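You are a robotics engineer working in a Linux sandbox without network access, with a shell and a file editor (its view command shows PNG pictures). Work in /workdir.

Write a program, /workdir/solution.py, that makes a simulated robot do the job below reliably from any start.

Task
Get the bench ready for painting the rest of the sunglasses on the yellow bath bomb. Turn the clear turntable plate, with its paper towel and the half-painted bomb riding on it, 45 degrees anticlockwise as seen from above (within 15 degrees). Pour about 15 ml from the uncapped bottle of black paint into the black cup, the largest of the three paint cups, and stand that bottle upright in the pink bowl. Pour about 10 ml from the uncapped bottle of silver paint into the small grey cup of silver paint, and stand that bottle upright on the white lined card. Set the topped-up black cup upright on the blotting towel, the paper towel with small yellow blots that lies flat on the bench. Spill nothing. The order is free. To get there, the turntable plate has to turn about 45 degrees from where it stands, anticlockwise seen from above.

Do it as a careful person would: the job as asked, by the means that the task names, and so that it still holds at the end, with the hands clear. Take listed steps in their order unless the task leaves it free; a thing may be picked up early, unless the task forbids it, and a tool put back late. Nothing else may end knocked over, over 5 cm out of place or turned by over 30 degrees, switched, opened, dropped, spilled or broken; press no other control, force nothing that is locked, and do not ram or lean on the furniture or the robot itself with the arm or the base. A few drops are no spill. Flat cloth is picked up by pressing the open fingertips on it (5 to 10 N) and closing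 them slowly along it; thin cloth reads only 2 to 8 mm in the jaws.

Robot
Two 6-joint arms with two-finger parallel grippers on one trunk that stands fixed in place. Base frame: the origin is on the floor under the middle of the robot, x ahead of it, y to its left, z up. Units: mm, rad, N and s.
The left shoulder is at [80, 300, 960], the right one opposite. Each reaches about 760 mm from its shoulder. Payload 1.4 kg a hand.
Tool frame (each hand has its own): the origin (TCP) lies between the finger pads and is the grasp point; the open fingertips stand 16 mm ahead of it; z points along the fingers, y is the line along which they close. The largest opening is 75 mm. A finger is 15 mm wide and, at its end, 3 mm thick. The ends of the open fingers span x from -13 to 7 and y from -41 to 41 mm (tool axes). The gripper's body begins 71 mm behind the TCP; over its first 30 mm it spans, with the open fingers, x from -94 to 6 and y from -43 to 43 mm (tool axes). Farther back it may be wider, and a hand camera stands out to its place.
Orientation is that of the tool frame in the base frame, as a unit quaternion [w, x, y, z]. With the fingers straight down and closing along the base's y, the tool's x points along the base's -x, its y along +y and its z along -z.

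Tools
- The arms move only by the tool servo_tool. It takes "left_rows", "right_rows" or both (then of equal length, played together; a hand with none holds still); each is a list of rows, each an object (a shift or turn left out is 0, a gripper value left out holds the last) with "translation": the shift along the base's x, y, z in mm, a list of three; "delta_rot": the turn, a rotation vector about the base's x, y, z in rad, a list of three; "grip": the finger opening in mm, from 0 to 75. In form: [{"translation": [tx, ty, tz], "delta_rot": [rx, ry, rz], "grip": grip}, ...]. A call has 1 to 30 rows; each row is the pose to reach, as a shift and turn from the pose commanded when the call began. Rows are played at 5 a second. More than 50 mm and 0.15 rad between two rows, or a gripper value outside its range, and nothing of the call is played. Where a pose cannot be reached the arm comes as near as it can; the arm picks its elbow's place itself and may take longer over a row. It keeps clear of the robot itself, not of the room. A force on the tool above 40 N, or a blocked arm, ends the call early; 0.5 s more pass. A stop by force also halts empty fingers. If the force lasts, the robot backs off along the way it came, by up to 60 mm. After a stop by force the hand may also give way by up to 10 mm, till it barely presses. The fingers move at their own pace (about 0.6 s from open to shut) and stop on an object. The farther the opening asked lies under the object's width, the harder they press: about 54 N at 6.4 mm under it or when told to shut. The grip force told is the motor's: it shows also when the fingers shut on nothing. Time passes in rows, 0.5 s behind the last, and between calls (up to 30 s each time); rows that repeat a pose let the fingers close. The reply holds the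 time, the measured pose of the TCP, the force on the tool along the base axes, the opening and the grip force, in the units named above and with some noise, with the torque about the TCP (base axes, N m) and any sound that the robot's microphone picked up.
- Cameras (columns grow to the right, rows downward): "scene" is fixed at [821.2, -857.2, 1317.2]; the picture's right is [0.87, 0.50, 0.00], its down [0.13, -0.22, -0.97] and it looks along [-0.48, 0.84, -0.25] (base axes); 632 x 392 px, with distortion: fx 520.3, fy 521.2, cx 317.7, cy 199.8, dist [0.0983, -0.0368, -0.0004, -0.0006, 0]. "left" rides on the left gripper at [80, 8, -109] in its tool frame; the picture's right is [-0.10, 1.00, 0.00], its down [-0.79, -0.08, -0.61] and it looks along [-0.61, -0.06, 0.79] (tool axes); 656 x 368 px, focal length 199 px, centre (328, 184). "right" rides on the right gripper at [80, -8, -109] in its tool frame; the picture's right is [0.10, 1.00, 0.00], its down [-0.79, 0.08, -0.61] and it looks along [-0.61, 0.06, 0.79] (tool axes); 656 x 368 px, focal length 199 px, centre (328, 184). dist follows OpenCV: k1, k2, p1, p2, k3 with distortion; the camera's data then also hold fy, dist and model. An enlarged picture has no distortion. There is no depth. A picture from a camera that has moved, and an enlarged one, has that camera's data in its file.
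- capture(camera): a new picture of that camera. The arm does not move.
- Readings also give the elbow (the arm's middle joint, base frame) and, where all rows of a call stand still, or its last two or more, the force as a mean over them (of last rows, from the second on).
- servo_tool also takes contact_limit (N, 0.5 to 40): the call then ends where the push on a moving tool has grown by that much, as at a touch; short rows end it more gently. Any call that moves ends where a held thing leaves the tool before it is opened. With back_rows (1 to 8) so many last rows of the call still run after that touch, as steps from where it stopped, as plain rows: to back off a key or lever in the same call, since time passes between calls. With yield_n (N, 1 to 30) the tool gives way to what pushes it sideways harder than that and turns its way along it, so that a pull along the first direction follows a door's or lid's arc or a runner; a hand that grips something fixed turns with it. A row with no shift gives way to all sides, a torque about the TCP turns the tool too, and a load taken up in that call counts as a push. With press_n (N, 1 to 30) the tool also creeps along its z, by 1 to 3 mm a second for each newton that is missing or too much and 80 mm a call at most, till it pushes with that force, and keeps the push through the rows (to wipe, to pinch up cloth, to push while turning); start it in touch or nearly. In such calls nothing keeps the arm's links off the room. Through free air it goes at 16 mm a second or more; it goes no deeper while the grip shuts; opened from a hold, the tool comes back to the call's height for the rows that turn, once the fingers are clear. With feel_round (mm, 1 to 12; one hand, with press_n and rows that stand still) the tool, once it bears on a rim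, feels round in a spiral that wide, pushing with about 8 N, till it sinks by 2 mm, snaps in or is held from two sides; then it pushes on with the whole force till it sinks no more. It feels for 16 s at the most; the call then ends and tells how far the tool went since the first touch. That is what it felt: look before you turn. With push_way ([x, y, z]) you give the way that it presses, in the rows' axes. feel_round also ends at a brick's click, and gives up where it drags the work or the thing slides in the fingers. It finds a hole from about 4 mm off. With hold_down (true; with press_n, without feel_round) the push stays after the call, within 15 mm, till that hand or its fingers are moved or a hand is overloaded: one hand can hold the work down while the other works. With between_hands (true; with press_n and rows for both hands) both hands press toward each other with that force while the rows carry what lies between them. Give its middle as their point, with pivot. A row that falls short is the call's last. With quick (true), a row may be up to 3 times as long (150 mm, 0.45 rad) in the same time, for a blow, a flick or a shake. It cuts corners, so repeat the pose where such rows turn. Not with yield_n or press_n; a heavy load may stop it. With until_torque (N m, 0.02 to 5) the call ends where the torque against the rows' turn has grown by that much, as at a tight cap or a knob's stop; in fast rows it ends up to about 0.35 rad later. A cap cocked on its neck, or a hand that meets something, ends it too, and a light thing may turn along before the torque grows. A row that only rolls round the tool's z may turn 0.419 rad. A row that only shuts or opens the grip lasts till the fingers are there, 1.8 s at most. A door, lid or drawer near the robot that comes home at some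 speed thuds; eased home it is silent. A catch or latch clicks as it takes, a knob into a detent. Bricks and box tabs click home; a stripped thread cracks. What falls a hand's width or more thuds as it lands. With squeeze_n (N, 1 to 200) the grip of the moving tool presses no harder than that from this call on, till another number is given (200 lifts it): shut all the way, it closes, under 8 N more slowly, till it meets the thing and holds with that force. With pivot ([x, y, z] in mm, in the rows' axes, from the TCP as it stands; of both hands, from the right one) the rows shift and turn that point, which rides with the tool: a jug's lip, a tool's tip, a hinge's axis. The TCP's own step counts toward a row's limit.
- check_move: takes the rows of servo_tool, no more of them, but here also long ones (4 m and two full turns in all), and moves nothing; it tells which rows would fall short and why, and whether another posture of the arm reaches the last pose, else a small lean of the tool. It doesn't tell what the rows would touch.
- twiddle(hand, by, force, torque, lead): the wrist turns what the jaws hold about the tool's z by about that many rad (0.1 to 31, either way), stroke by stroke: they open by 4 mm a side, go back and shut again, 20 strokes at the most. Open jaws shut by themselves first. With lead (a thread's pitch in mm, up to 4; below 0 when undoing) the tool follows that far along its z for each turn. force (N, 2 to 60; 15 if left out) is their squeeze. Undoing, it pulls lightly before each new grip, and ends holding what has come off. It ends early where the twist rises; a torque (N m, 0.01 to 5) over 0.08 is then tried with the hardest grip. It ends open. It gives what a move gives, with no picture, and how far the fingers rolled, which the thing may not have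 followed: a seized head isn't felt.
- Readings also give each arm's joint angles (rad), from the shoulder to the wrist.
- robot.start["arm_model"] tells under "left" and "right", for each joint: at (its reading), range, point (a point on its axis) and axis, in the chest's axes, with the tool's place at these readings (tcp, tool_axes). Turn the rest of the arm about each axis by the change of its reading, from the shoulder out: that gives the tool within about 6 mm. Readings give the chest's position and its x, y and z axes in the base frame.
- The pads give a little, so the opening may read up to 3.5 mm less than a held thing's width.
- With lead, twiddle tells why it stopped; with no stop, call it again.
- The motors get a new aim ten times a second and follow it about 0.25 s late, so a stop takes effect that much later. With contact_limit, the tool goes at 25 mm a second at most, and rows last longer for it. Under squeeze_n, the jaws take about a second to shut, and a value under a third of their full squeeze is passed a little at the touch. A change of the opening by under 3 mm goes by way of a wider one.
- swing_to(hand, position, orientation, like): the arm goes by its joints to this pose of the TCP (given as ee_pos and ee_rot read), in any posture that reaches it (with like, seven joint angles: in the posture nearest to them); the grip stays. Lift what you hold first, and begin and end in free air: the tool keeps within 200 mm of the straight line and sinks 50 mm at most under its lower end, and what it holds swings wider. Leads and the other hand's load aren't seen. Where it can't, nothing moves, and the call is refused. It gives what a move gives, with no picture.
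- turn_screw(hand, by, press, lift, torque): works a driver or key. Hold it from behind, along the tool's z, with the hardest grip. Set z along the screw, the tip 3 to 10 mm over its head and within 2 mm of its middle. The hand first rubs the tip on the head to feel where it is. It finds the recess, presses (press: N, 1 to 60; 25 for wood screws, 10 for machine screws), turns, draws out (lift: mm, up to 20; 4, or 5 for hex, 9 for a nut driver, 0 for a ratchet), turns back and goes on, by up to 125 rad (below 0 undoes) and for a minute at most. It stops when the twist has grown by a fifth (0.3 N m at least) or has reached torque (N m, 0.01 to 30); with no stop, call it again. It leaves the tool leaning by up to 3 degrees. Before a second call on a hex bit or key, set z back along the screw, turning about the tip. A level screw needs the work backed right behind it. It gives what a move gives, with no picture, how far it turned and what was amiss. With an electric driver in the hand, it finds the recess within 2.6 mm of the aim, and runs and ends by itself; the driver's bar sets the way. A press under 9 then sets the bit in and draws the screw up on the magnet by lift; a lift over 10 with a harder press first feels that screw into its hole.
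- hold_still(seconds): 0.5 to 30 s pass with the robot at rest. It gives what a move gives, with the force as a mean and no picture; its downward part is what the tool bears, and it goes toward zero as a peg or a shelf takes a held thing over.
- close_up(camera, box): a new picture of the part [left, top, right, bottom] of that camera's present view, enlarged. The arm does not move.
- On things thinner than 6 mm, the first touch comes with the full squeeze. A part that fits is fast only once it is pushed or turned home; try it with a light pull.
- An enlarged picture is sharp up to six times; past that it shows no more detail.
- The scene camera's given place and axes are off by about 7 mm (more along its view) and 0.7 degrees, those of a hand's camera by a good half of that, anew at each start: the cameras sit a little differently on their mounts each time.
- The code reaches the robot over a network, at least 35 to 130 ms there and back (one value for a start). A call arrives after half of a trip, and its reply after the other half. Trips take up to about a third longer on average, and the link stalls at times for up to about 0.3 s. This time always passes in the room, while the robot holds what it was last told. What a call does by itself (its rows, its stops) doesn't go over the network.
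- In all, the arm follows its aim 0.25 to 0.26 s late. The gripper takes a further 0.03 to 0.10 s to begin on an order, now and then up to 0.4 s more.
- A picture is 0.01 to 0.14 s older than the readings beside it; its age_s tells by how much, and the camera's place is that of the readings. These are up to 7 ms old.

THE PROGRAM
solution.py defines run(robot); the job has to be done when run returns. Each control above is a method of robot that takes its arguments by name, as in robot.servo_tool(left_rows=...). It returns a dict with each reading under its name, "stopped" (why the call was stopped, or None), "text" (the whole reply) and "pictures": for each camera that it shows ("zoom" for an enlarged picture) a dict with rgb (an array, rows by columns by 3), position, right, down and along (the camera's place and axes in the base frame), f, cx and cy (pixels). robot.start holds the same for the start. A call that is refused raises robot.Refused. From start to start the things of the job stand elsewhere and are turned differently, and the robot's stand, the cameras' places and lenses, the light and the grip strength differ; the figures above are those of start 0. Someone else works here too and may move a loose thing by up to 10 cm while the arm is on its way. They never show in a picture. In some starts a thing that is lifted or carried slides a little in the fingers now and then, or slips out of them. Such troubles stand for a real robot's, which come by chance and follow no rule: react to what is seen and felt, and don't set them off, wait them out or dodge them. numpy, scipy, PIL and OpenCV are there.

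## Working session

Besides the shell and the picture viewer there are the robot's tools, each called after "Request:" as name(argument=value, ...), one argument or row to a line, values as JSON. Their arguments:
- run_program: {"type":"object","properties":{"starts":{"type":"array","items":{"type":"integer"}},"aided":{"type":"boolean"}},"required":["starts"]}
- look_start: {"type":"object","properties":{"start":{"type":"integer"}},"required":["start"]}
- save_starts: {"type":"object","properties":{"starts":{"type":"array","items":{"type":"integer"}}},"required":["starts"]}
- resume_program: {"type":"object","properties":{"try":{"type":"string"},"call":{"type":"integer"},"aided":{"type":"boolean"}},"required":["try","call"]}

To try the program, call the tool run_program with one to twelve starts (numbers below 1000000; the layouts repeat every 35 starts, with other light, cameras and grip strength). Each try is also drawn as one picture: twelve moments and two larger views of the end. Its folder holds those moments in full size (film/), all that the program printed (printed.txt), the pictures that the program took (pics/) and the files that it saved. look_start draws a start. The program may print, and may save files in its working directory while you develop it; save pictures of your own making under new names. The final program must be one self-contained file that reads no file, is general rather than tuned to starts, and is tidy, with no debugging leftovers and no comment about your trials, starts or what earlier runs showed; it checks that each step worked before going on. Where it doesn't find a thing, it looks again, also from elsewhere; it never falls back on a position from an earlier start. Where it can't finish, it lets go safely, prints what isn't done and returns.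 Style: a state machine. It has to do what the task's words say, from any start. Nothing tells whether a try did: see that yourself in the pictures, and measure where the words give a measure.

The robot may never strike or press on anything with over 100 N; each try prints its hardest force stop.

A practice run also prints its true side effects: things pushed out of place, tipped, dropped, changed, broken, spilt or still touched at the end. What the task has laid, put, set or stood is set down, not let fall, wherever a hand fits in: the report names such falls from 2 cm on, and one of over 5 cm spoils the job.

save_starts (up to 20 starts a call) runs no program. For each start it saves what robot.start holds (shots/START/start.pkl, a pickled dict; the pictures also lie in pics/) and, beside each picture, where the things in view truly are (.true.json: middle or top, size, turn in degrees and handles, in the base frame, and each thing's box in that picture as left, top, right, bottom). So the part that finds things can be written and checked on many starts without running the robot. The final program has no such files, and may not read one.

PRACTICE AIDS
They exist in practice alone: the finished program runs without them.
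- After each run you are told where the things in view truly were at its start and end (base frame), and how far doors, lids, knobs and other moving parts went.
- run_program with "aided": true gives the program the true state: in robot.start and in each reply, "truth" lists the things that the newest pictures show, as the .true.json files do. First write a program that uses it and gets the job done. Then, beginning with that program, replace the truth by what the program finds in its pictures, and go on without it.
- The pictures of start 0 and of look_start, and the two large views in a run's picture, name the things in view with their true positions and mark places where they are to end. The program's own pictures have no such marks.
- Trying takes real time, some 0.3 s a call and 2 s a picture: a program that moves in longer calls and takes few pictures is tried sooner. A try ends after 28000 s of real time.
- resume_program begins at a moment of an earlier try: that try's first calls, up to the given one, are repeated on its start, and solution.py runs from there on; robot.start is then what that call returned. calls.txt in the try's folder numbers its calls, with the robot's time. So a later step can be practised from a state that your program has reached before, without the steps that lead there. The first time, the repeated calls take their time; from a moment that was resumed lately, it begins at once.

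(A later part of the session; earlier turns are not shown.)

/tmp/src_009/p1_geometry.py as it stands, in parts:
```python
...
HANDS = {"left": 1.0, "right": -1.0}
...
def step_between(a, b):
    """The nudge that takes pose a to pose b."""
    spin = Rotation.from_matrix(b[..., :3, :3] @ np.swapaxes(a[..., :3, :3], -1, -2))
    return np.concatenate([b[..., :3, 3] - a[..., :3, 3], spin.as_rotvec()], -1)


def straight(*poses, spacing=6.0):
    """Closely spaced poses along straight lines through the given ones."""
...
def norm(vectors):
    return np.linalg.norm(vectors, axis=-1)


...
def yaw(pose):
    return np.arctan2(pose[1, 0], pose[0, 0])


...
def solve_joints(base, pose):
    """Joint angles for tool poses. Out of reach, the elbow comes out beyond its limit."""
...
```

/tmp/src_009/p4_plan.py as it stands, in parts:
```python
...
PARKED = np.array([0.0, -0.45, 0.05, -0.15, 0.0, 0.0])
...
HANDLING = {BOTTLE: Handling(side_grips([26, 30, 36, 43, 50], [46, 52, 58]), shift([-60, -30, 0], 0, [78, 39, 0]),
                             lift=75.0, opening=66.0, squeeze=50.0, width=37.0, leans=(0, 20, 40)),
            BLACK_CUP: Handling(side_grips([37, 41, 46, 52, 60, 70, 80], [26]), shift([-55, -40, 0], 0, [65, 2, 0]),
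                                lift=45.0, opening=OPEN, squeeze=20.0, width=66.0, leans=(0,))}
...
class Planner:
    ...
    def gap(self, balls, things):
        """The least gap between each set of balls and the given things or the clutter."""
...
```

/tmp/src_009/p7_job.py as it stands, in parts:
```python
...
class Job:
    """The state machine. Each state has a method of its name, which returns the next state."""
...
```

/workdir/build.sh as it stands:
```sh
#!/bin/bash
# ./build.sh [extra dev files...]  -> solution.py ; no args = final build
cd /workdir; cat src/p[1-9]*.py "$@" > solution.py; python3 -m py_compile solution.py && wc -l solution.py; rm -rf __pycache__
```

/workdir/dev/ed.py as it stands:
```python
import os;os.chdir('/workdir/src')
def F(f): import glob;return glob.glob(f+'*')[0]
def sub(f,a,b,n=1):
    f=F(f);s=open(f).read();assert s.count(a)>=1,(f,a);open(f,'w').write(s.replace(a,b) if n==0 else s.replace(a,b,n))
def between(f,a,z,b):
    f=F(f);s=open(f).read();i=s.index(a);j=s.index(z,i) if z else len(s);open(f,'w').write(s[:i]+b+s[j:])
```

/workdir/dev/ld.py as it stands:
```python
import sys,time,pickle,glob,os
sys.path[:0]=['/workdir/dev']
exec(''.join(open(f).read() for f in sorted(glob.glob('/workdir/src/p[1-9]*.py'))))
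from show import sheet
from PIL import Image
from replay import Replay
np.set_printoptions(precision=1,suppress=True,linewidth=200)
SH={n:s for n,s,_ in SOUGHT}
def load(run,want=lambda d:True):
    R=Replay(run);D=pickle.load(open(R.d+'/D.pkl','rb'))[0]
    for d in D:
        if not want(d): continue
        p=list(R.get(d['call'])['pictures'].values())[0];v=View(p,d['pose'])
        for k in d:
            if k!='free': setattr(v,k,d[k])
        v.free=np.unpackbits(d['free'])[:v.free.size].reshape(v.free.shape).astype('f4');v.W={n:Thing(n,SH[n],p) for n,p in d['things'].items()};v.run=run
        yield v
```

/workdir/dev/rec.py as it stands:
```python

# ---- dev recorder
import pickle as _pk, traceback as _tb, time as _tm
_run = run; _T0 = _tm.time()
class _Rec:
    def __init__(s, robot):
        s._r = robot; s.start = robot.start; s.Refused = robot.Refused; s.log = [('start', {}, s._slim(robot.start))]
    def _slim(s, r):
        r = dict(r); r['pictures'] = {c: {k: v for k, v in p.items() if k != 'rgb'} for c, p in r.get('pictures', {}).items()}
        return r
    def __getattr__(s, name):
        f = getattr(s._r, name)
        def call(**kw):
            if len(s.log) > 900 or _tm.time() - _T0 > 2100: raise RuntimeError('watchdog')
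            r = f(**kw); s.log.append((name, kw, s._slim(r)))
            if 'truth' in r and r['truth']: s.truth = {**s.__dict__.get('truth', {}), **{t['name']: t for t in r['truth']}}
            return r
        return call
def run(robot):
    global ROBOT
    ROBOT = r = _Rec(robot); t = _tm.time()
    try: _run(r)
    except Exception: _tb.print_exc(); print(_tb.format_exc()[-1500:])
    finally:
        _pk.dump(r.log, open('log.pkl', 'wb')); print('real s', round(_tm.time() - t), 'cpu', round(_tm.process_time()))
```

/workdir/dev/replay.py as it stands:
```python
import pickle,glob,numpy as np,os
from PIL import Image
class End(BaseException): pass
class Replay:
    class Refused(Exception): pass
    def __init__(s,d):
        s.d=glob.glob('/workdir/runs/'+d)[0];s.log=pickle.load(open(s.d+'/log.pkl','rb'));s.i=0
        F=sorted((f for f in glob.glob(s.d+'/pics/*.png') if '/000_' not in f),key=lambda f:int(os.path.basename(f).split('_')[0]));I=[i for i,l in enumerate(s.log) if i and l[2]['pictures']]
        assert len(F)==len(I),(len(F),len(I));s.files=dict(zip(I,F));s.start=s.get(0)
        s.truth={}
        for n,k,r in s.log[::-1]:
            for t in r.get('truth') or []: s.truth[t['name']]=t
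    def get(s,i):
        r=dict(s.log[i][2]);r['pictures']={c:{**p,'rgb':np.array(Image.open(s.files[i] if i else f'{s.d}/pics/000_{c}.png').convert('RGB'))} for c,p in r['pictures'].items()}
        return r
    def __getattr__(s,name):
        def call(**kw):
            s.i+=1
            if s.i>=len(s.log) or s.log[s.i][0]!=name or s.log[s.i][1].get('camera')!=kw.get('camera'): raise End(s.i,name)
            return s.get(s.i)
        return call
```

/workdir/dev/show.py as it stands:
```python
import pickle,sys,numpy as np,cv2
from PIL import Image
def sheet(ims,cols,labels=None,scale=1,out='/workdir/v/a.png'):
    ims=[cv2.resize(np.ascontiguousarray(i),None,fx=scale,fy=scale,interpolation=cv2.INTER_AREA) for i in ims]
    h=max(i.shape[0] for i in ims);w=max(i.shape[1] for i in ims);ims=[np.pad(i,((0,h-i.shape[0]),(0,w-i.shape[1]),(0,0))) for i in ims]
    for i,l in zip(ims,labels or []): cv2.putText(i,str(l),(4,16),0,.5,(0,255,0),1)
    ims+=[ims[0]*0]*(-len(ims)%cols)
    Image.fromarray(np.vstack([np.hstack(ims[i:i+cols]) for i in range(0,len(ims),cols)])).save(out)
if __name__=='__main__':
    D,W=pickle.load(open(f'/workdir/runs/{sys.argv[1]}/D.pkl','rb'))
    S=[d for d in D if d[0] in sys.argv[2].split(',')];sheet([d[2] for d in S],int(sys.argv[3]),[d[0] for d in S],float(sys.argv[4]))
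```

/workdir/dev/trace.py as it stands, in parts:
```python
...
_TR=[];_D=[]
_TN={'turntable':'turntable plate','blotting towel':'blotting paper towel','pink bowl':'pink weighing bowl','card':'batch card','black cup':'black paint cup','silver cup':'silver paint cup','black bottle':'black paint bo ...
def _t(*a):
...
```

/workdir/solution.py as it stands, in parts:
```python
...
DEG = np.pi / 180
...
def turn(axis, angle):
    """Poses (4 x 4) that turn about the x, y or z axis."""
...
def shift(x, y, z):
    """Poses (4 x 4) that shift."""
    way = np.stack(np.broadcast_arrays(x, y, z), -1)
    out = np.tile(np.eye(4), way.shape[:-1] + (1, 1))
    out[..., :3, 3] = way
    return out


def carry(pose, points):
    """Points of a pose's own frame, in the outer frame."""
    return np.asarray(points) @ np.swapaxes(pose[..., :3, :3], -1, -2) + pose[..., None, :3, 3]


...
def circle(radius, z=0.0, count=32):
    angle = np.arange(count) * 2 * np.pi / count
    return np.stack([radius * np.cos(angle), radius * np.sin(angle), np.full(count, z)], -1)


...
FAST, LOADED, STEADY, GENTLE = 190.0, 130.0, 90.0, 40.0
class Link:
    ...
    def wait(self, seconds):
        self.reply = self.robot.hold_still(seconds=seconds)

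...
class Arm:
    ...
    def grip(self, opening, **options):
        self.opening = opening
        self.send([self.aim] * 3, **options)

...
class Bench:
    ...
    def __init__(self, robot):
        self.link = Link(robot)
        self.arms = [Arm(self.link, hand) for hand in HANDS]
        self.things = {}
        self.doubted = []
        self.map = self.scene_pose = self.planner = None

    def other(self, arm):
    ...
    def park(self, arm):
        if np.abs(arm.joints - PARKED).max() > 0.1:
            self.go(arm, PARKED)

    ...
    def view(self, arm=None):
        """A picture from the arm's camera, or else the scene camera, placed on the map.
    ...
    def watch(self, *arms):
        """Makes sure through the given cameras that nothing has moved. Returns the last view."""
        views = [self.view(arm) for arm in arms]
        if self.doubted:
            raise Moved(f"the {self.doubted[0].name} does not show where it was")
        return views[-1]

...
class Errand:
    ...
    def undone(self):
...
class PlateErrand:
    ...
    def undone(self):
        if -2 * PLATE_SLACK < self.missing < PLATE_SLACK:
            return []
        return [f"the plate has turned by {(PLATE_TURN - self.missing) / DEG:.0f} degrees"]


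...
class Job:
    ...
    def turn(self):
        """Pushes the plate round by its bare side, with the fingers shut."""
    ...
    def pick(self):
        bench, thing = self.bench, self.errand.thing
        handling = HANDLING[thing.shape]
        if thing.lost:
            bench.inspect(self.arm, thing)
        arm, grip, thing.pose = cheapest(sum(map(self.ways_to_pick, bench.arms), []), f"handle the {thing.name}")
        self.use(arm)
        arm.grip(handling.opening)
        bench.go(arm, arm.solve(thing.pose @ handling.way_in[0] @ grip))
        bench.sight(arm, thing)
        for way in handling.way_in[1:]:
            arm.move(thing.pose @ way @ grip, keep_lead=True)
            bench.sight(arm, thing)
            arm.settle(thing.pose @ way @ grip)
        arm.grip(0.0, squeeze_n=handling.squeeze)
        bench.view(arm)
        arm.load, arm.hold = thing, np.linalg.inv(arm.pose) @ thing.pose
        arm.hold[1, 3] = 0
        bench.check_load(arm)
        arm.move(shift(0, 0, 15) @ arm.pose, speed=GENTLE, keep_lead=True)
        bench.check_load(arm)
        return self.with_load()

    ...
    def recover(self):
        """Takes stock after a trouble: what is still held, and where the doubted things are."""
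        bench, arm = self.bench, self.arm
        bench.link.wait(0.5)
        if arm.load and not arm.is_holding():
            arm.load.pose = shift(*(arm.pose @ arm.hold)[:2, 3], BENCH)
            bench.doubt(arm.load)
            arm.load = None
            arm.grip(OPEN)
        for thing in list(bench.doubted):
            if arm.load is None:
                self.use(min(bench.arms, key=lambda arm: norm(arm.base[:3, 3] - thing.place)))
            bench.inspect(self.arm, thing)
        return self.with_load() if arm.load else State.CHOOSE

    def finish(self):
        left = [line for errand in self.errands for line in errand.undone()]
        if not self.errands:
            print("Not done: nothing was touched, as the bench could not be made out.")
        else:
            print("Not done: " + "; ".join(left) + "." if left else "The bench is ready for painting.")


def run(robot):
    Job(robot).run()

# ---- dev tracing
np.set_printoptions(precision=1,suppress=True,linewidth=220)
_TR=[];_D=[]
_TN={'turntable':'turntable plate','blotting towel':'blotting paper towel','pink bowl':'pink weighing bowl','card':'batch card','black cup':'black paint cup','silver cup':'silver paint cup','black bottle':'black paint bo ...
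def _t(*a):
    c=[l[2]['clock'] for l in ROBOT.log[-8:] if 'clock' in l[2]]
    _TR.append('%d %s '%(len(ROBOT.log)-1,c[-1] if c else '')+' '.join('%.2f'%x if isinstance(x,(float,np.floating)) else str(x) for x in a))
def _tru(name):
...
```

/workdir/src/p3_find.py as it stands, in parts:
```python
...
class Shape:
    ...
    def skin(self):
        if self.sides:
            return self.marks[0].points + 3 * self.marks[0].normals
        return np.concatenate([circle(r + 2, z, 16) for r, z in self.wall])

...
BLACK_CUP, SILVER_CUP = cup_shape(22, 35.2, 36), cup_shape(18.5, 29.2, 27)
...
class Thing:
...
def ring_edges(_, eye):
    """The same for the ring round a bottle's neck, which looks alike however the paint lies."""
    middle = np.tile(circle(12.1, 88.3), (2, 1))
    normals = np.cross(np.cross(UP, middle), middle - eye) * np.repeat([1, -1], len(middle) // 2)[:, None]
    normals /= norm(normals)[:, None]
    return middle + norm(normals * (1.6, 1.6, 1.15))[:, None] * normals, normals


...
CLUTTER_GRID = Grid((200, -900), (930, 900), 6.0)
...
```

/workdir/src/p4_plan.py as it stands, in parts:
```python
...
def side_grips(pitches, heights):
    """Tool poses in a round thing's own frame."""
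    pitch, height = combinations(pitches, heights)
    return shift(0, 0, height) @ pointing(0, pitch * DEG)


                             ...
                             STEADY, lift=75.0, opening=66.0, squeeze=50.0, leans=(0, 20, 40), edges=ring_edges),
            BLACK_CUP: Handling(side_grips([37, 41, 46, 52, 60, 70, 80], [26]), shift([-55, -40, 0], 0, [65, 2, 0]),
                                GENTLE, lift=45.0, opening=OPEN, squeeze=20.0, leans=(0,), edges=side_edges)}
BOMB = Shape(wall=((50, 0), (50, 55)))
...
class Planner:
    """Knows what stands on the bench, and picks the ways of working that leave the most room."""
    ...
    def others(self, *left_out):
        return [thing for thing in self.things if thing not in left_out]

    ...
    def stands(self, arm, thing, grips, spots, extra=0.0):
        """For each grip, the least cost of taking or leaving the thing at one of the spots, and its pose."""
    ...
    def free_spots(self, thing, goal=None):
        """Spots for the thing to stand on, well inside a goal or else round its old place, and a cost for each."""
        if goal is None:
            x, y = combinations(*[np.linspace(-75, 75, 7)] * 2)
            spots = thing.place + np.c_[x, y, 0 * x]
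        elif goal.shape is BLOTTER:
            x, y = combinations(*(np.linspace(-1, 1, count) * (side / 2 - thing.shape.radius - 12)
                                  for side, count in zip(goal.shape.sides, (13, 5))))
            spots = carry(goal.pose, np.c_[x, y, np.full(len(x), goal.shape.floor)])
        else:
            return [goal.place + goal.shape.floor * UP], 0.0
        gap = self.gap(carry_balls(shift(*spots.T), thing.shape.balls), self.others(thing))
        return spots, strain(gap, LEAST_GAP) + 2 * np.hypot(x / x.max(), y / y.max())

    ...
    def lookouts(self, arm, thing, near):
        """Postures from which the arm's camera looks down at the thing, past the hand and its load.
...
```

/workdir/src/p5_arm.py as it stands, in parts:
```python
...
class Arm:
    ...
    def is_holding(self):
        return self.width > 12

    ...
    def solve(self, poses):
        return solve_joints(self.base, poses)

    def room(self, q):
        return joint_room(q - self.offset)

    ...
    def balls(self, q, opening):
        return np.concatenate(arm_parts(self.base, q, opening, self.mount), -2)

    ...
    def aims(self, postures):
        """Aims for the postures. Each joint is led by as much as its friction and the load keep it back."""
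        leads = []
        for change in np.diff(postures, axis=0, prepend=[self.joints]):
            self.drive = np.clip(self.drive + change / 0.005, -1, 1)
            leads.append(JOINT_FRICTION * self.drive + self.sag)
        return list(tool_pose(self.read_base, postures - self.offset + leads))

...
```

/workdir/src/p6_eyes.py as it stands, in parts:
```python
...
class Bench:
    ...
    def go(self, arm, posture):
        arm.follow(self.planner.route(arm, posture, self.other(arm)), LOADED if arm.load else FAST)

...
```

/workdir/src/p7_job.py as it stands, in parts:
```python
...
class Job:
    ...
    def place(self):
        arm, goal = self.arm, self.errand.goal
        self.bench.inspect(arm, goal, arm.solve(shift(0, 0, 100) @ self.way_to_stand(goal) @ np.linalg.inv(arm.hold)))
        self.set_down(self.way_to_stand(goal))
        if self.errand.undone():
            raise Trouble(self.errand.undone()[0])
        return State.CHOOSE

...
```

```bash
cd /workdir; python3 - <<'E'
exec(open('dev/ed.py').read())
sub('p3','''    middle = np.tile(circle(12.1, 88.3), (2, 1))
''','''    middle = carry(shift(0, 0, 88.3) @ turn("y", -1.5 * DEG), np.tile(circle(12.1), (2, 1)))
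''')
sub('p3','''which looks alike however the paint lies."""''','''which looks alike however the paint lies.
    Through the glass, its far side seems a little higher."""''')
sub('p5','return self.width > 12','return self.opening == 0 and self.width > 12')
sub('p6','        self.doubted = []\n','        self.doubted = []\n        self.watchful = True\n')
sub('p6','        if self.doubted:\n            raise Moved','        if self.doubted and self.watchful:\n            raise Moved')
sub('p7','''        arm.grip(0.0, squeeze_n=handling.squeeze)
        bench.view(arm)
        arm.load, arm.hold = thing, np.linalg.inv(arm.pose) @ thing.pose
''','''        arm.load, arm.hold = thing, np.linalg.inv(grip)
        arm.grip(0.0, squeeze_n=handling.squeeze)
        bench.view(arm)
        arm.hold = np.linalg.inv(arm.pose) @ thing.pose
''')
sub('p7','        bench.link.wait(0.5)\n','        arm.grip(arm.opening)\n')
between('p7','    def finish(self)','def run(robot)','''    def finish(self):
        """Sets down whatever is still held, takes the hand away, and tells what is left undone."""
        if not self.errands:
            print("Not done: nothing was touched, as the bench could not be made out.")
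            return
        self.bench.watchful = False
        for step in [self.put_back] * bool(self.arm.load) + [lambda: self.bench.park(self.arm)]:
            try:
                step()
            except self.troubles as trouble:
                print(f"FINISH: {trouble}")
                if self.arm.load:
                    break
        left = [line for errand in self.errands for line in errand.undone()]
        print("Not done: " + "; ".join(left) + "." if left else "The bench is ready for painting.")


''')
E
./build.sh dev/trace.py dev/rec.py; python3 -m pyflakes solution.py 2>/dev/null | head; grep -n "keep_lead\|speed=" solution.py
```

```text
1823 solution.py
```

```bash
cd /workdir; cat > dev/dry.py <<'E'
exec(open('/workdir/dev/ld.py').read())
run=sys.argv[1];R=Replay(run);D,tex,cl,cal=pickle.load(open(R.d+'/D.pkl','rb'))[:4]
j=Job(R);B=j.bench;B.link.reply=dict(B.link.reply);N=[0,0]
def setq(a,q):
    s=HANDS[a.hand];B.link.reply[a.hand+'_joint angles']=[-s*q[0],q[1],0,q[2]+np.pi/2,q[3]+np.pi/2,s*q[4]+np.pi/2,s*q[5]]
def play(aims,**k):
    for a,own in aims.items():
        st=step_between(np.array([a.aim]+own[:-1]),np.array(own));assert len(own)<=30 and norm(st[:,:3]).max()<50 and norm(st[:,3:]).max()<.15,(len(own),norm(st[:,:3]).max(),norm(st[:,3:]).max())
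        a.aim=own[-1];q=solve_joints(a.read_base,a.aim);setq(a,np.clip(a.read_joints,q-JOINT_FRICTION*1.2,q+JOINT_FRICTION*1.2));B.link.reply[a.hand+'_width']=a.opening or (37 if a.load else 0)
    N[0]+=1;N[1]+=len(own)/5+.5
B.link.play=play;B.link.wait=lambda s:0
def survey(swing):
    for a,c in zip(B.arms,cal): a.base,a.offset,a.mount=c;setq(a,PARKED-a.offset);a.aim=a.read_pose
def find(v):
    B.things={n:Thing(n,SH[n],p.copy()) for n,p in D[0]['things'].items()};B.planner=Planner(list(B.things.values()),cl)
B.survey=survey;B.find_things=find;B.view=lambda a=None:None;B.sight=lambda *a:0;B.check_load=lambda a:False
def looks(arm,t,near):
    B.go(arm,next(B.planner.lookouts(arm,t,near)));yield 1
B.looks=looks
B.gauge=lambda arm,cup,near:(next(looks(arm,cup,near)),max(0,j.errand.dose.onset/DEG-82.7)*2.9)[1]
f=cheapest
def cheapest(o,w):
    o=list(o);r=f(o,w);print(w,'%.1f'%min(x[0] for x in o),[x.hand for x in r if isinstance(x,Arm)],(turn('z',-yaw(B.things['turntable'].pose))@r[0])[:3,[2,0]].T.round(2).tolist() if 'push' in w else '',end='; ');return r
j.run();print(N)
E
for r in 009_start0 009_start1; do OMP_NUM_THREADS=1 python3 dev/dry.py $r 2>&1 | tail -5 & done; wait; OMP_NUM_THREADS=1 python3 dev/dry.py 009_start10 2>&1 | tail -5
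```

```text
push the plate 1.4 ['left'] [[0.45, -0.78, -0.44], [0.78, 0.58, -0.23]]; handle the silver bottle 4.1 ['right'] ; pour into the silver cup 2.5 [] ; pour into the silver cup 2.5 [] ; pour into the silver cup 2.5 [] ; pour into the silver cup 2.5 [] ; pour into the silver cup 2.5 [] ; set down the silver bottle 0.8 [] ; set down the silver bottle 0.8 [] ; handle the black bottle 4.5 ['left'] ; pour into the black cup 2.6 [] ; pour into the black cup 2.6 [] ; pour into the black cup 2.6 [] ; pour into the black cup 2.6 [] ; pour into the black cup 2.6 [] ; set down the black bottle 1.0 [] ; set down the black bottle 1.0 [] ; handle the black cup 4.2 ['left'] ; set down the black cup 3.1 [] ; set down the black cup 3.1 [] ; The bench is ready for painting.
[134, 269.0000000000001]
push the plate 1.0 ['right'] [[0.39, -0.68, -0.62], [-0.87, -0.5, -0.0]]; handle the silver bottle 3.7 ['right'] ; pour into the silver cup 2.5 [] ; pour into the silver cup 2.5 [] ; pour into the silver cup 2.5 [] ; pour into the silver cup 2.5 [] ; pour into the silver cup 2.5 [] ; set down the silver bottle 0.6 [] ; set down the silver bottle 0.6 [] ; handle the black bottle 4.3 ['right'] ; pour into the black cup 2.2 [] ; pour into the black cup 2.2 [] ; pour into the black cup 2.2 [] ; pour into the black cup 2.2 [] ; pour into the black cup 2.2 [] ; set down the black bottle 1.1 [] ; set down the black bottle 1.1 [] ; handle the black cup 3.2 ['right'] ; set down the black cup 2.2 [] ; set down the black cup 2.2 [] ; The bench is ready for painting.
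[128, 253.20000000000007]
PICK: there is no room to handle the black cup
PICK: there is no room to handle the black cup
PICK: there is no room to handle the black cup
Not done: the black cup does not stand on the blotting towel.
[111, 217.5]
```

```bash
cd /workdir; cat > dev/dry2.py <<'E'
exec(open('/workdir/dev/dry.py').read().replace("print(w,","(lambda *a,**k:0)(w,"))
P=B.planner;t=B.things['black cup'];G=HANDLING[BLACK_CUP].grips
for n,x in B.things.items(): print(n,x.place[:2],end='; ')
for a in B.arms:
    print('\n',a.hand,a.offset/DEG,P.stands(a,t,G,[t.place])[0],P.stands(a,t,G,*P.free_spots(t,B.things['blotting towel']))[0])
s,c=P.free_spots(t,B.things['blotting towel']);print(c.reshape(13,5).T,s[[0,4,-5,-1],:2].tolist())
h=cl.sum(-1)*6;im=np.dstack([np.clip(255-h*1.5-60*(h>0),0,255)]*3).astype('u1');im=cv2.resize(im,None,fx=6,fy=6,interpolation=0)
for n,x in B.things.items():
    p=carry(x.pose,x.shape.skin())[:,:2]-CLUTTER_GRID.low;cv2.polylines(im,[cv2.convexHull(p[:,::-1].astype('i4'))],True,(255,0,0))
sheet([im[:60:-1,1500:300:-1]],1,scale=.8)
E
OMP_NUM_THREADS=1 python3 dev/dry2.py 009_start10 2>&1 | tail -12
```

```text
PICK: there is no room to handle the black cup
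Not done: the black cup does not stand on the blotting towel.
[111, 217.5]
turntable [825.2  21.5]; blotting towel [772.6 201. ]; pink bowl [407.9 235. ]; card [ 483.3 -114.4]; black cup [565.1 210.7]; silver cup [426.5  25.4]; black bottle [407.9 235. ]; silver bottle [ 483.3 -114.4]; lid [ 552.7 -271. ]; other lid [552.1 412.5]; 
 left [ 0.1  0.8  0.   0.1 -0.2  0.3] [inf 1.3 1.2 1.2 1.3 inf inf] [inf inf inf inf inf inf inf]

 right [ 0.1  0.8 -0.3  0.1 -0.1  0.1] [inf inf inf inf inf inf inf] [inf inf inf inf inf inf inf]
[[3.1 2.9 2.8 2.7 2.7 2.8 3.1 3.6 4.3 5.4 6.1 6.3 6.4]
 [2.5 2.2 2.  1.7 1.6 1.5 1.5 1.6 1.8 2.1 2.3 2.6 2.9]
 [2.2 1.9 1.6 1.2 0.9 0.6 0.3 0.7 1.  1.4 1.7 2.1 2.4]
 [2.4 2.1 1.8 1.6 1.4 1.3 1.2 1.3 1.5 1.7 1.9 2.2 2.5]
 [3.  2.8 2.6 2.5 2.3 2.2 2.2 2.2 2.3 2.4 2.6 2.9 3.2]] [[704.5887894541106, 172.6605783555993], [704.962098559116, 230.25936862338287], [840.1859415428511, 171.78174650423213], [840.5592506478565, 229.3805367720157]]
```

View /workdir/v/a.png

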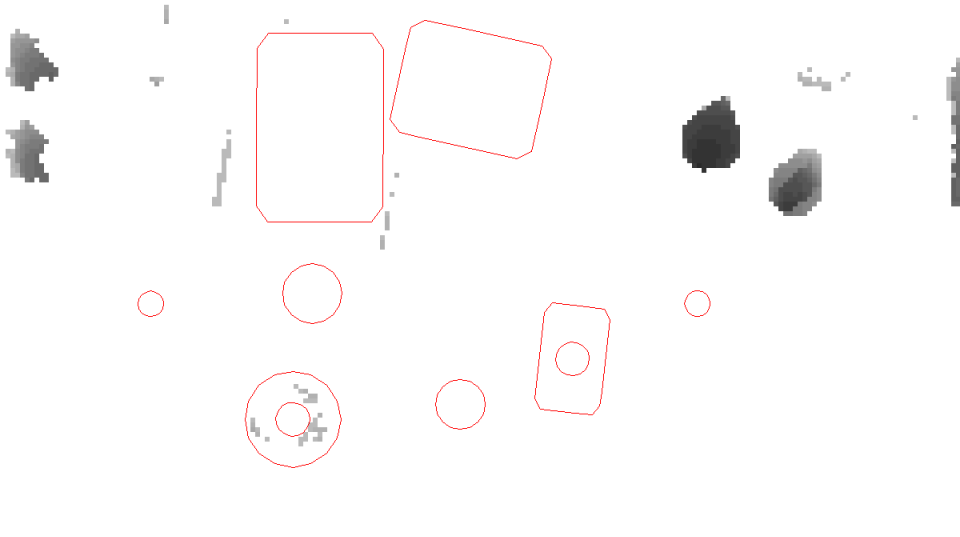

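```bash
cd /workdir; cat > dev/dry3.py <<'E'
exec(open('/workdir/dev/dry.py').read().replace("j.run();","j.survey();"))
P=B.planner;t=B.things['black cup'];a=B.arms[0];H=HANDLING[BLACK_CUP];print(a.mount[:3,3],B.arms[1].mount[:3,3])
way = np.concatenate([straight(*H.way_in, spacing=50), shift(0, 0, [H.lift])])
for pitch in (33,35,37,39,41,46):
  for x in (689,704):
    g=side_grips([pitch],[26])[0];q=a.solve(shift(x,215,901)@turn('z',-10*DEG)@way@g);b=a.balls(q,75)
    print(pitch,x,a.room(q).round(2).tolist(),(b[...,2]-1.25*b[...,3]).min(-1)-900,P.gap(b,P.others(t)))
import json
for s in range(35):
    T={}
    for f in glob.glob(f'shots/{s}/pics/*.true.json'):
        J=json.load(open(f));T.update({t['name']:t for t in (J['things'] if isinstance(J,dict) else J)})
    print(s,T['blotting paper towel']['centre'][:2],end=' ') if 'blotting paper towel' in T else 0
E
OMP_NUM_THREADS=1 python3 dev/dry3.py 009_start10 2>&1 | tail -14
```

```text
[  84.2    5.6 -106.2] [  76.2   -3.6 -102.2]
33 689 [0.96, 1.01, 1.03, 0.76, 0.62] [ 54.5  23.   -8.5 -10.5  34.5] [19.5 15.2 30.1 59.6 60.5]
33 704 [0.86, 0.91, 0.94, 0.63, 0.48] [ 54.5  23.   -8.5 -10.5  34.5] [30.9 29.8 43.7 58.3 75.4]
35 689 [0.9, 0.95, 0.98, 0.69, 0.55] [59.6 28.1 -3.4 -5.4 39.6] [23.1 14.7 27.7 59.8 60.7]
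35 704 [0.8, 0.85, 0.88, 0.56, 0.39] [59.6 28.1 -3.4 -5.4 39.6] [33.6 29.4 41.8 58.3 75.5]
37 689 [0.84, 0.89, 0.93, 0.62, 0.46] [61.9 33.3  1.8 -0.2 44.8] [27.1 15.1 26.  60.1 61.5]
37 704 [0.73, 0.79, 0.82, 0.47, 0.27] [59.4 33.3  1.8 -0.2 44.8] [36.8 29.6 40.3 58.2 76.1]
39 689 [0.77, 0.83, 0.87, 0.54, 0.35] [60.9 38.5  7.   5.  47.9] [31.4 16.3 24.7 60.3 62.8]
39 704 [0.66, 0.72, 0.76, 0.38, 0.11] [58.2 38.5  7.   5.  40.9] [40.4 30.5 39.  58.2 77.2]
41 689 [0.7, 0.77, 0.81, 0.46, 0.23] [59.8 43.7 12.2 10.2 44.9] [35.9 18.4 23.6 60.6 64.5]
41 704 [0.58, 0.65, 0.69, 0.26, -0.21] [56.7 43.7 12.2 10.2 31.9] [44.3 32.  37.9 58.2 74. ]
46 689 [0.5, 0.58, 0.63, 0.14, -0.21] [55.8 44.5 13.  11.  33.2] [47.9 26.5 22.7 60.8 62.3]
46 704 [0.33, 0.43, 0.49, -0.21, -0.21] [51.5 44.5 13.   9.  32.5] [55.2 38.5 37.5 55.5 62.5]
0 [719.0, 149.0] 1 [719.0, -251.0] 2 [719.0, 149.0] 3 [719.0, 249.0] 4 [719.0, 249.0] 5 [719.0, 149.0] 6 [719.0, 149.0] 7 [719.0, 99.0] 8 [719.0, 349.0] 9 [719.0, 149.0] 10 [769.0, 199.0] 11 [719.0, 149.0] 12 [719.0, 249.0] 13 [719.0, 199.0] 14 [719.0, 149.0] 15 [719.0, 149.0] 16 [719.0, 149.0] 17 [719.0, 349.0] 18 [719.0, 199.0] 19 [719.0, 199.0] 20 [719.0, 149.0] 21 [719.0, 199.0] 22 [719.0, 149.0] 23 [719.0, 149.0] 24 [719.0, 149.0] 25 [719.0, 149.0] 26 [719.0, -251.0] 27 [719.0, 149.0] 28 [769.0, 199.0] 29 [719.0, 149.0] 30 [719.0, 149.0] 31 [719.0, 149.0] 32 [719.0, 149.0] 33 [719.0, 149.0] 34 [769.0, 199.0] 
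```

```bash
cd /workdir; python3 - <<'E'
exec(open('dev/ed.py').read())
sub('p4','thing.shape.radius - 12)','thing.shape.radius - 2)')
sub('p4','[37, 41, 46, 52, 60, 70, 80]','[38, 40, 43, 47, 52, 60, 70]')
sub('p4','lift=45.0','lift=35.0')
E
OMP_NUM_THREADS=1 python3 dev/dry.py 009_start10 2>&1 | tail -2 | cut -c1-90,700-; ./build.sh dev/trace.py dev/rec.py
```

```text
push the plate 1.9 ['left'] [[0.64, -0.64, -0.44], [-0.76, -0.6, -0.23]]; handle the silveset down the black cup 4.1 [] ; The bench is ready for painting.
[133, 259.5000000000001]
1823 solution.py
```

Request:
run_program(
  starts=[0,1,10,4,8,21],
  aided=true,
)

```text
start 0: the program ran to its end; ended at 483 s after 338 calls; force stops 0; side effects: none; picture: runs/010_start0/film.png
truly, at the start (base frame, mm): turntable plate middle [772.0, -29.0, 916.0], turned to 0.0 degrees (shut 0.0, open 360.0); black paint bottle middle [505.0, 194.0, 951.0], turned 179.0 degrees; black paint cup middle [445.0, 93.0, 918.0], turned 84.0 degrees; pink weighing bowl middle [381.0, 242.0, 926.0], turned -107.0 degrees; silver paint bottle middle [493.0, -187.0, 951.0], turned -129.0 degrees; silver paint cup middle [490.0, -26.0, 914.0], turned -169.0 degrees; batch card middle [371.0, -124.0, 901.0], turned 177.0 degrees; blotting paper towel middle [719.0, 149.0, 900.0], its own corners [[605.0, 225.0, 900.0], [605.0, 75.0, 900.0], [833.0, 74.0, 900.0], [833.0, 224.0, 900.0]], 100% lying open; lid middle [500.0, 360.0, 907.0], turned -90.0 degrees; lid middle [500.0, -320.0, 907.0], turned -90.0 degrees; stirring stick middle [670.0, 265.0, 901.0], turned -12.0 degrees; blue mould plunger middle [640.0, -445.0, 932.0], turned -90.0 degrees; unpainted bath bomb middle [670.0, 485.0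, 935.0], turned -145.0 degrees; mint green paintbrush middle [637.0, 55.0, 904.0], turned -12.0 degrees
truly, at the end (base frame, mm): turntable plate middle [773.0, -29.0, 916.0], turned to 48.7 degrees (shut 0.0, open 360.0); black paint bottle middle [382.0, 241.0, 958.0], turned -171.0 degrees; black paint cup middle [681.0, 150.0, 919.0], turned -148.0 degrees; pink weighing bowl middle [381.0, 242.0, 926.0], turned -107.0 degrees; silver paint bottle middle [373.0, -124.0, 954.0], turned -48.0 degrees; silver paint cup middle [490.0, -26.0, 914.0], turned -169.0 degrees; batch card middle [372.0, -123.0, 901.0], turned 178.0 degrees; blotting paper towel middle [719.0, 149.0, 900.0], its own corners [[605.0, 225.0, 900.0], [605.0, 75.0, 900.0], [833.0, 74.0, 901.0], [833.0, 224.0, 900.0]], 100% lying open; lid middle [500.0, -320.0, 907.0], turned -90.0 degrees; lid middle [500.0, 360.0, 907.0], turned -90.0 degrees
truly, parts that move: turntable plate turns from 0 (shut) to 360 (open) degrees: 0 at the start, 0 to 48.7 on the way, 48.7 at the end; kitchen scale tare button slides from 0 (shut) to 2 (open) mm: -0 at the start, -0 to -0 on the way, -0 at the end
CHOOSE: the silver bottle does not show where it was
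PICK: the blotting towel does not show where it was
dose 6.1 85.1
dose 9.4 85.8
dose 9.4 86.3
dose 13.6 87.7
dose 14.2 87.8
The bench is ready for painting.
clock 482.3 pics 136
real s 1670 cpu 78

start 1: the program ran to its end; ended at 486 s after 355 calls; force stops 0; side effects: none; picture: runs/010_start1/film.png
truly, at the start (base frame, mm): turntable plate middle [772.0, -429.0, 916.0], turned to 0.0 degrees (shut 0.0, open 360.0); black paint bottle middle [540.0, -204.0, 951.0], turned -141.0 degrees; black paint cup middle [472.0, -347.0, 918.0], turned 11.0 degrees; pink weighing bowl middle [354.0, -220.0, 926.0], turned 108.0 degrees; silver paint bottle middle [420.0, -564.0, 951.0], turned -135.0 degrees; silver paint cup middle [468.0, -467.0, 914.0], turned -44.0 degrees; batch card middle [399.0, -655.0, 901.0], turned 162.0 degrees; blotting paper towel middle [719.0, -251.0, 900.0], its own corners [[605.0, -175.0, 900.0], [605.0, -325.0, 900.0], [833.0, -326.0, 900.0], [833.0, -176.0, 900.0]], 100% lying open; round bath bomb middle [665.0, 315.0, 947.0], turned -90.0 degrees; finished bath bomb middle [665.0, 195.0, 935.0], turned -148.0 degrees; lid middle [500.0, -720.0, 907.0], turned -90.0 degrees; lid middle [500.0, -40.0, 907.0], turned -90.0 degrees; blue cleaning cloth middle [651.0, 491.0, 903.0], its own corners [[564.0, 578.0, 903.0], [564.0, 413.0, 904.0], [728.0, 410.0, 908.0], [729.0, 573.0, 903.0]], 100% lying open; mint green paintbrush middle [637.0, -345.0, 904.0], turned -12.0 degrees; unpainted bath bomb middle [670.0, 85.0, 935.0], turned -145.0 degrees
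truly, at the end (base frame, mm): turntable plate middle [773.0, -429.0, 916.0], turned to 42.8 degrees (shut 0.0, open 360.0); black paint bottle middle [350.0, -222.0, 958.0], turned -112.0 degrees; black paint cup middle [705.0, -252.0, 919.0], turned -19.0 degrees; pink weighing bowl middle [355.0, -220.0, 926.0], turned 108.0 degrees; silver paint bottle middle [399.0, -654.0, 954.0], turned -141.0 degrees; silver paint cup middle [468.0, -467.0, 914.0], turned -44.0 degrees; batch card middle [400.0, -655.0, 901.0], turned 162.0 degrees; blotting paper towel middle [719.0, -251.0, 900.0], its own corners [[605.0, -175.0, 900.0], [605.0, -325.0, 900.0], [833.0, -326.0, 901.0], [833.0, -176.0, 900.0]], 100% lying open; lid middle [500.0, -40.0, 907.0], turned -90.0 degrees; mint green paintbrush middle [637.0, -345.0, 904.0], turned -12.0 degrees; round bath bomb middle [665.0, 315.0, 947.0], turned -90.0 degrees
truly, parts that move: turntable plate turns from 0 (shut) to 360 (open) degrees: 0 at the start, 0 to 42.9 on the way, 42.8 at the end
PICK: the silver cup does not show where it was
dose 7.9 85.1
dose 11.2 85.5
dose 9.0 86.6
dose 12.9 87.8
dose 14.7 88.5
PLACE: the pink bowl does not show where it was
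The bench is ready for painting.
clock 484.9 pics 147
real s 1523 cpu 83

start 10: the program ran to its end; ended at 596 s after 423 calls; force stops 0; side effects: none; picture: runs/010_start10/film.png
truly, at the start (base frame, mm): turntable plate middle [822.0, 21.0, 916.0], turned to 0.0 degrees (shut 0.0, open 360.0); black paint bottle middle [495.0, 366.0, 951.0], turned 47.0 degrees; black paint cup middle [563.0, 209.0, 918.0], turned 8.0 degrees; pink weighing bowl middle [407.0, 233.0, 926.0], turned -151.0 degrees; silver paint bottle middle [520.0, -190.0, 951.0], turned 111.0 degrees; silver paint cup middle [425.0, 25.0, 914.0], turned 101.0 degrees; batch card middle [481.0, -114.0, 901.0], turned 174.0 degrees; blotting paper towel middle [769.0, 199.0, 900.0], its own corners [[655.0, 275.0, 900.0], [655.0, 125.0, 900.0], [883.0, 124.0, 900.0], [883.0, 274.0, 900.0]], 100% lying open; lid middle [550.0, -270.0, 907.0], turned -90.0 degrees; lid middle [550.0, 410.0, 907.0], turned -90.0 degrees; blue mould plunger middle [690.0, -395.0, 932.0], turned -90.0 degrees; stirring stick middle [720.0, 315.0, 901.0], turned -12.0 degrees; blue mould sleeve middle [750.0, -290.0, 937.0], turned -90.0 degrees
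truly, at the end (base frame, mm): turntable plate middle [822.0, 21.0, 916.0], turned to 50.0 degrees (shut 0.0, open 360.0); black paint bottle middle [410.0, 231.0, 958.0], turned 18.0 degrees; black paint cup middle [687.0, 200.0, 919.0], turned 57.0 degrees; pink weighing bowl middle [407.0, 233.0, 926.0], turned -151.0 degrees; silver paint bottle middle [483.0, -113.0, 954.0], turned 171.0 degrees; silver paint cup middle [425.0, 25.0, 914.0], turned 101.0 degrees; batch card middle [482.0, -113.0, 901.0], turned 174.0 degrees; blotting paper towel middle [769.0, 199.0, 900.0], its own corners [[655.0, 275.0, 900.0], [655.0, 125.0, 900.0], [883.0, 124.0, 901.0], [883.0, 274.0, 900.0]], 100% lying open; lid middle [550.0, -270.0, 907.0], turned -90.0 degrees; lid middle [550.0, 410.0, 907.0], turned -90.0 degrees
truly, parts that move: turntable plate turns from 0 (shut) to 360 (open) degrees: 0 at the start, 0 to 50 on the way, 50 at the end; kitchen scale tare button slides from 0 (shut) to 2 (open) mm: -0 at the start, -0 to -0 on the way, -0 at the end
PICK: the blotting towel does not show where it was
dose 8.5 84.9
dose 9.6 85.1
PICK: the lid does not show where it was
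PICK: the blotting towel does not show where it was
dose 10.2 86.4
POUR: the silver bottle does not show where it was
dose 10.4 86.4
dose 13.0 87.8
dose 13.9 88.3
PLACE: the silver cup does not show where it was
PLACE: the silver cup does not show where it was
PLACE: the lid does not show where it was
PLACE: the silver bottle does not show where it was
PICK: the card does not show where it was
The bench is ready for painting.
clock 595.3 pics 187
real s 1840 cpu 101

start 4: the program ran to its end; ended at 430 s after 309 calls; force stops 0; side effects: none; picture: runs/010_start4/film.png
truly, at the start (base frame, mm): turntable plate middle [772.0, 71.0, 916.0], turned to 0.0 degrees (shut 0.0, open 360.0); black paint bottle middle [531.0, 375.0, 951.0], turned 123.0 degrees; black paint cup middle [540.0, 267.0, 918.0], turned -83.0 degrees; pink weighing bowl middle [358.0, 261.0, 926.0], turned -45.0 degrees; silver paint bottle middle [523.0, -110.0, 951.0], turned 83.0 degrees; silver paint cup middle [493.0, 37.0, 914.0], turned -112.0 degrees; batch card middle [399.0, -137.0, 901.0], turned -17.0 degrees; blotting paper towel middle [719.0, 249.0, 900.0], its own corners [[605.0, 325.0, 900.0], [605.0, 175.0, 900.0], [833.0, 174.0, 900.0], [833.0, 324.0, 900.0]], 100% lying open; lid middle [500.0, 460.0, 907.0], turned -90.0 degrees; lid middle [500.0, -220.0, 907.0], turned -90.0 degrees; mint green paintbrush middle [637.0, 155.0, 904.0], turned -12.0 degrees; stirring stick middle [670.0, 365.0, 901.0], turned -12.0 degrees; blue mould plunger middle [640.0, -345.0, 932.0], turned -90.0 degrees
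truly, at the end (base frame, mm): turntable plate middle [772.0, 71.0, 916.0], turned to 47.3 degrees (shut 0.0, open 360.0); black paint bottle middle [357.0, 259.0, 958.0], turned 166.0 degrees; black paint cup middle [692.0, 249.0, 919.0], turned -51.0 degrees; pink weighing bowl middle [358.0, 261.0, 926.0], turned -45.0 degrees; silver paint bottle middle [399.0, -138.0, 954.0], turned 43.0 degrees; silver paint cup middle [493.0, 37.0, 914.0], turned -112.0 degrees; batch card middle [400.0, -138.0, 901.0], turned -17.0 degrees; blotting paper towel middle [719.0, 249.0, 900.0], its own corners [[605.0, 325.0, 900.0], [605.0, 175.0, 900.0], [833.0, 174.0, 901.0], [833.0, 324.0, 900.0]], 100% lying open; lid middle [500.0, -220.0, 907.0], turned -90.0 degrees; lid middle [500.0, 460.0, 907.0], turned -90.0 degrees; blue mould plunger middle [640.0, -345.0, 932.0], turned -90.0 degrees
truly, parts that move: turntable plate turns from 0 (shut) to 360 (open) degrees: 0 at the start, 0 to 47.3 on the way, 47.3 at the end; kitchen scale tare button slides from 0 (shut) to 2 (open) mm: -0 at the start, -0 to -0 on the way, -0 at the end
dose 10.1 85.0
dose 10.3 86.4
dose 14.0 87.7
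PICK: the lid does not show where it was
PICK: the lid does not show where it was
PLACE: row 4 steps farther than a row can; nothing moved
The bench is ready for painting.
clock 429.2 pics 121
real s 1296 cpu 72

start 8: the program ran to its end; ended at 486 s after 339 calls; force stops 0; side effects: none; picture: runs/010_start8/film.png
truly, at the start (base frame, mm): turntable plate middle [772.0, 171.0, 916.0], turned to 0.0 degrees (shut 0.0, open 360.0); black paint bottle middle [519.0, 380.0, 951.0], turned 147.0 degrees; black paint cup middle [388.0, 226.0, 918.0], turned 57.0 degrees; pink weighing bowl middle [360.0, 453.0, 926.0], turned 139.0 degrees; silver paint bottle middle [548.0, 77.0, 951.0], turned -70.0 degrees; silver paint cup middle [486.0, 281.0, 914.0], turned 76.0 degrees; batch card middle [376.0, 47.0, 901.0], turned 60.0 degrees; blotting paper towel middle [719.0, 349.0, 900.0], its own corners [[605.0, 425.0, 900.0], [605.0, 275.0, 900.0], [833.0, 274.0, 900.0], [833.0, 424.0, 900.0]], 100% lying open; lid middle [500.0, 560.0, 907.0], turned -90.0 degrees; mint green paintbrush middle [637.0, 255.0, 904.0], turned -12.0 degrees; stirring stick middle [670.0, 465.0, 901.0], turned -12.0 degrees; lid middle [500.0, -120.0, 907.0], turned -90.0 degrees
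truly, at the end (base frame, mm): turntable plate middle [774.0, 171.0, 916.0], turned to 42.8 degrees (shut 0.0, open 360.0); black paint bottle middle [360.0, 456.0, 958.0], turned 107.0 degrees; black paint cup middle [677.0, 342.0, 919.0], turned 25.0 degrees; pink weighing bowl middle [360.0, 453.0, 926.0], turned 139.0 degrees; silver paint bottle middle [376.0, 48.0, 954.0], turned -104.0 degrees; silver paint cup middle [486.0, 281.0, 914.0], turned 76.0 degrees; batch card middle [377.0, 46.0, 901.0], turned 60.0 degrees; blotting paper towel middle [719.0, 349.0, 900.0], its own corners [[605.0, 425.0, 900.0], [604.0, 275.0, 900.0], [832.0, 274.0, 900.0], [833.0, 424.0, 900.0]], 100% lying open; lid middle [500.0, -120.0, 907.0], turned -90.0 degrees; lid middle [500.0, 560.0, 907.0], turned -90.0 degrees; blue mould plunger middle [640.0, -245.0, 932.0], turned -90.0 degrees
truly, parts that move: turntable plate turns from 0 (shut) to 360 (open) degrees: 0 at the start, 0 to 42.8 on the way, 42.8 at the end; kitchen scale tare button slides from 0 (shut) to 2 (open) mm: -0 at the start, -0 to -0 on the way, -0 at the end
TURN: the blotting towel does not show where it was
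dose 4.5 85.1
dose 11.2 86.5
dose 10.7 86.3
dose 12.4 87.5
dose 14.9 88.1
The bench is ready for painting.
clock 484.8 pics 139
real s 1431 cpu 81

start 21: the program ran to its end; ended at 656 s after 432 calls; force stops 0; side effects: black bottle tipped; black bottle is still touched; picture: runs/010_start21/film.png
truly, at the start (base frame, mm): turntable plate middle [772.0, 21.0, 916.0], turned to 0.0 degrees (shut 0.0, open 360.0); black paint bottle middle [518.0, 331.0, 951.0], turned -159.0 degrees; black paint cup middle [403.0, 118.0, 918.0], turned 172.0 degrees; pink weighing bowl middle [402.0, 238.0, 926.0], turned 107.0 degrees; silver paint bottle middle [516.0, 17.0, 951.0], turned 169.0 degrees; silver paint cup middle [371.0, 20.0, 914.0], turned 81.0 degrees; batch card middle [422.0, -171.0, 901.0], turned -13.0 degrees; blotting paper towel middle [719.0, 199.0, 900.0], its own corners [[605.0, 275.0, 900.0], [605.0, 125.0, 900.0], [833.0, 124.0, 900.0], [833.0, 274.0, 900.0]], 100% lying open; lid middle [500.0, -270.0, 907.0], turned -90.0 degrees; stirring stick middle [670.0, 315.0, 901.0], turned -12.0 degrees; mint green paintbrush middle [637.0, 105.0, 904.0], turned -12.0 degrees; blue mould plunger middle [640.0, -395.0, 932.0], turned -90.0 degrees; unpainted bath bomb middle [670.0, 535.0, 935.0], turned -145.0 degrees
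truly, at the end (base frame, mm): turntable plate middle [773.0, 21.0, 916.0], turned to 48.2 degrees (shut 0.0, open 360.0); black paint bottle middle [449.0, 157.0, 966.0], turned 124.0 degrees; black paint cup middle [403.0, 118.0, 918.0], turned 172.0 degrees; pink weighing bowl middle [402.0, 238.0, 926.0], turned 107.0 degrees; silver paint bottle middle [422.0, -172.0, 954.0], turned -157.0 degrees; silver paint cup middle [371.0, 20.0, 914.0], turned 81.0 degrees; batch card middle [423.0, -173.0, 901.0], turned -13.0 degrees; blotting paper towel middle [719.0, 199.0, 900.0], its own corners [[605.0, 275.0, 900.0], [605.0, 125.0, 900.0], [833.0, 124.0, 900.0], [833.0, 274.0, 900.0]], 100% lying open; mint green paintbrush middle [637.0, 105.0, 904.0], turned -12.0 degrees; lid middle [500.0, 410.0, 907.0], turned -90.0 degrees; stirring stick middle [670.0, 315.0, 901.0], turned -12.0 degrees; lid middle [500.0, -270.0, 907.0], turned -90.0 degrees; half-painted bath bomb middle [768.0, 17.0, 936.0], turned -51.0 degrees; sprayed paper towel middle [767.0, 12.0, 918.0], its own corners [[677.0, -52.0, 916.0], [809.0, -90.0, 913.0], [857.0, 76.0, 918.0], [726.0, 114.0, 919.0]], 100% lying open; turntable middle [773.0, 21.0, 905.0], turned -59.0 degrees; brown paint cup middle [822.0, 233.0, 914.0], turned -90.0 degrees
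truly, parts that move: turntable plate turns from 0 (shut) to 360 (open) degrees: 0 at the start, 0 to 48.2 on the way, 48.2 at the end; kitchen scale tare button slides from 0 (shut) to 2 (open) mm: -0 at the start, -0 to -0 on the way, -0 at the end
    r=f(*a,**k)
  File "solution.py", line 1141, in move
    self.follow(self.solve(straight(self.pose, *poses)), pace)
    ~~~~~~~~~~~^^^^^^^^^^^^^^^^^^^^^^^^^^^^^^^^^^^^^^^^^^^^^^^
  File "solution.py", line 1136, in follow
    self.send(aims + aims[-1:])
    ~~~~~~~~~^^^^^^^^^^^^^^^^^^
  File "solution.py", line 1760, in g
    r=f(*a,**k)
  File "solution.py", line 1109, in send
    self.link.play({self: aims}, **options)
    ~~~~~~~~~~~~~~^^^^^^^^^^^^^^^^^^^^^^^^^
  File "solution.py", line 1030, in play
    self.reply = self.robot.servo_tool(**{arm.hand + "_rows": arm.rows(own) for arm, own in aims.items()}, **options)
                 ~~~~~~~~~~~~~~~~~~~~~^^^^^^^^^^^^^^^^^^^^^^^^^^^^^^^^^^^^^^^^^^^^^^^^^^^^^^^^^^^^^^^^^^^^^^^^^^^^^^^
  File "solution.py", line 1812, in call
    if len(s.log) > 900 or _tm.time() - _T0 > 2100: raise RuntimeError('watchdog')
                                                    ^^^^^^^^^^^^^^^^^^^^^^^^^^^^^^
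RuntimeError: watchdog
         ~~~~~^^
  File "solution.py", line 1529, in run
    state = getattr(self, state.name.lower())()
  File "solution.py", line 1760, in g
    r=f(*a,**k)
  File "solution.py", line 1664, in pour
    tilt_to(FIRST_TILT, STEADY)
    ~~~~~~~^^^^^^^^^^^^^^^^^^^^
  File "solution.py", line 1649, in tilt_to
    arm.move(*tool_at(np.linspace(lean(arm.pose @ arm.hold), tilt, 9)[1:]), pace=pace)
    ~~~~~~~~^^^^^^^^^^^^^^^^^^^^^^^^^^^^^^^^^^^^^^^^^^^^^^^^^^^^^^^^^^^^^^^^^^^^^^^^^^
  File "solution.py", line 1760, in g
    r=f(*a,**k)
  File "solution.py", line 1141, in move
    self.follow(self.solve(straight(self.pose, *poses)), pace)
    ~~~~~~~~~~~^^^^^^^^^^^^^^^^^^^^^^^^^^^^^^^^^^^^^^^^^^^^^^^
  File "solution.py", line 1136, in follow
    self.send(aims + aims[-1:])
    ~~~~~~~~~^^^^^^^^^^^^^^^^^^
  File "solution.py", line 1760, in g
    r=f(*a,**k)
  File "solution.py", line 1109, in send
    self.link.play({self: aims}, **options)
    ~~~~~~~~~~~~~~^^^^^^^^^^^^^^^^^^^^^^^^^
  File "solution.py", line 1030, in play
    self.reply = self.robot.servo_tool(**{arm.hand + "_rows": arm.rows(own) for arm, own in aims.items()}, **options)
                 ~~~~~~~~~~~~~~~~~~~~~^^^^^^^^^^^^^^^^^^^^^^^^^^^^^^^^^^^^^^^^^^^^^^^^^^^^^^^^^^^^^^^^^^^^^^^^^^^^^^^
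  File "solution.py", line 1812, in call
    if len(s.log) > 900 or _tm.time() - _T0 > 2100: raise RuntimeError('watchdog')
                                                    ^^^^^^^^^^^^^^^^^^^^^^^^^^^^^^
RuntimeError: watchdog

real s 2100 cpu 99
```

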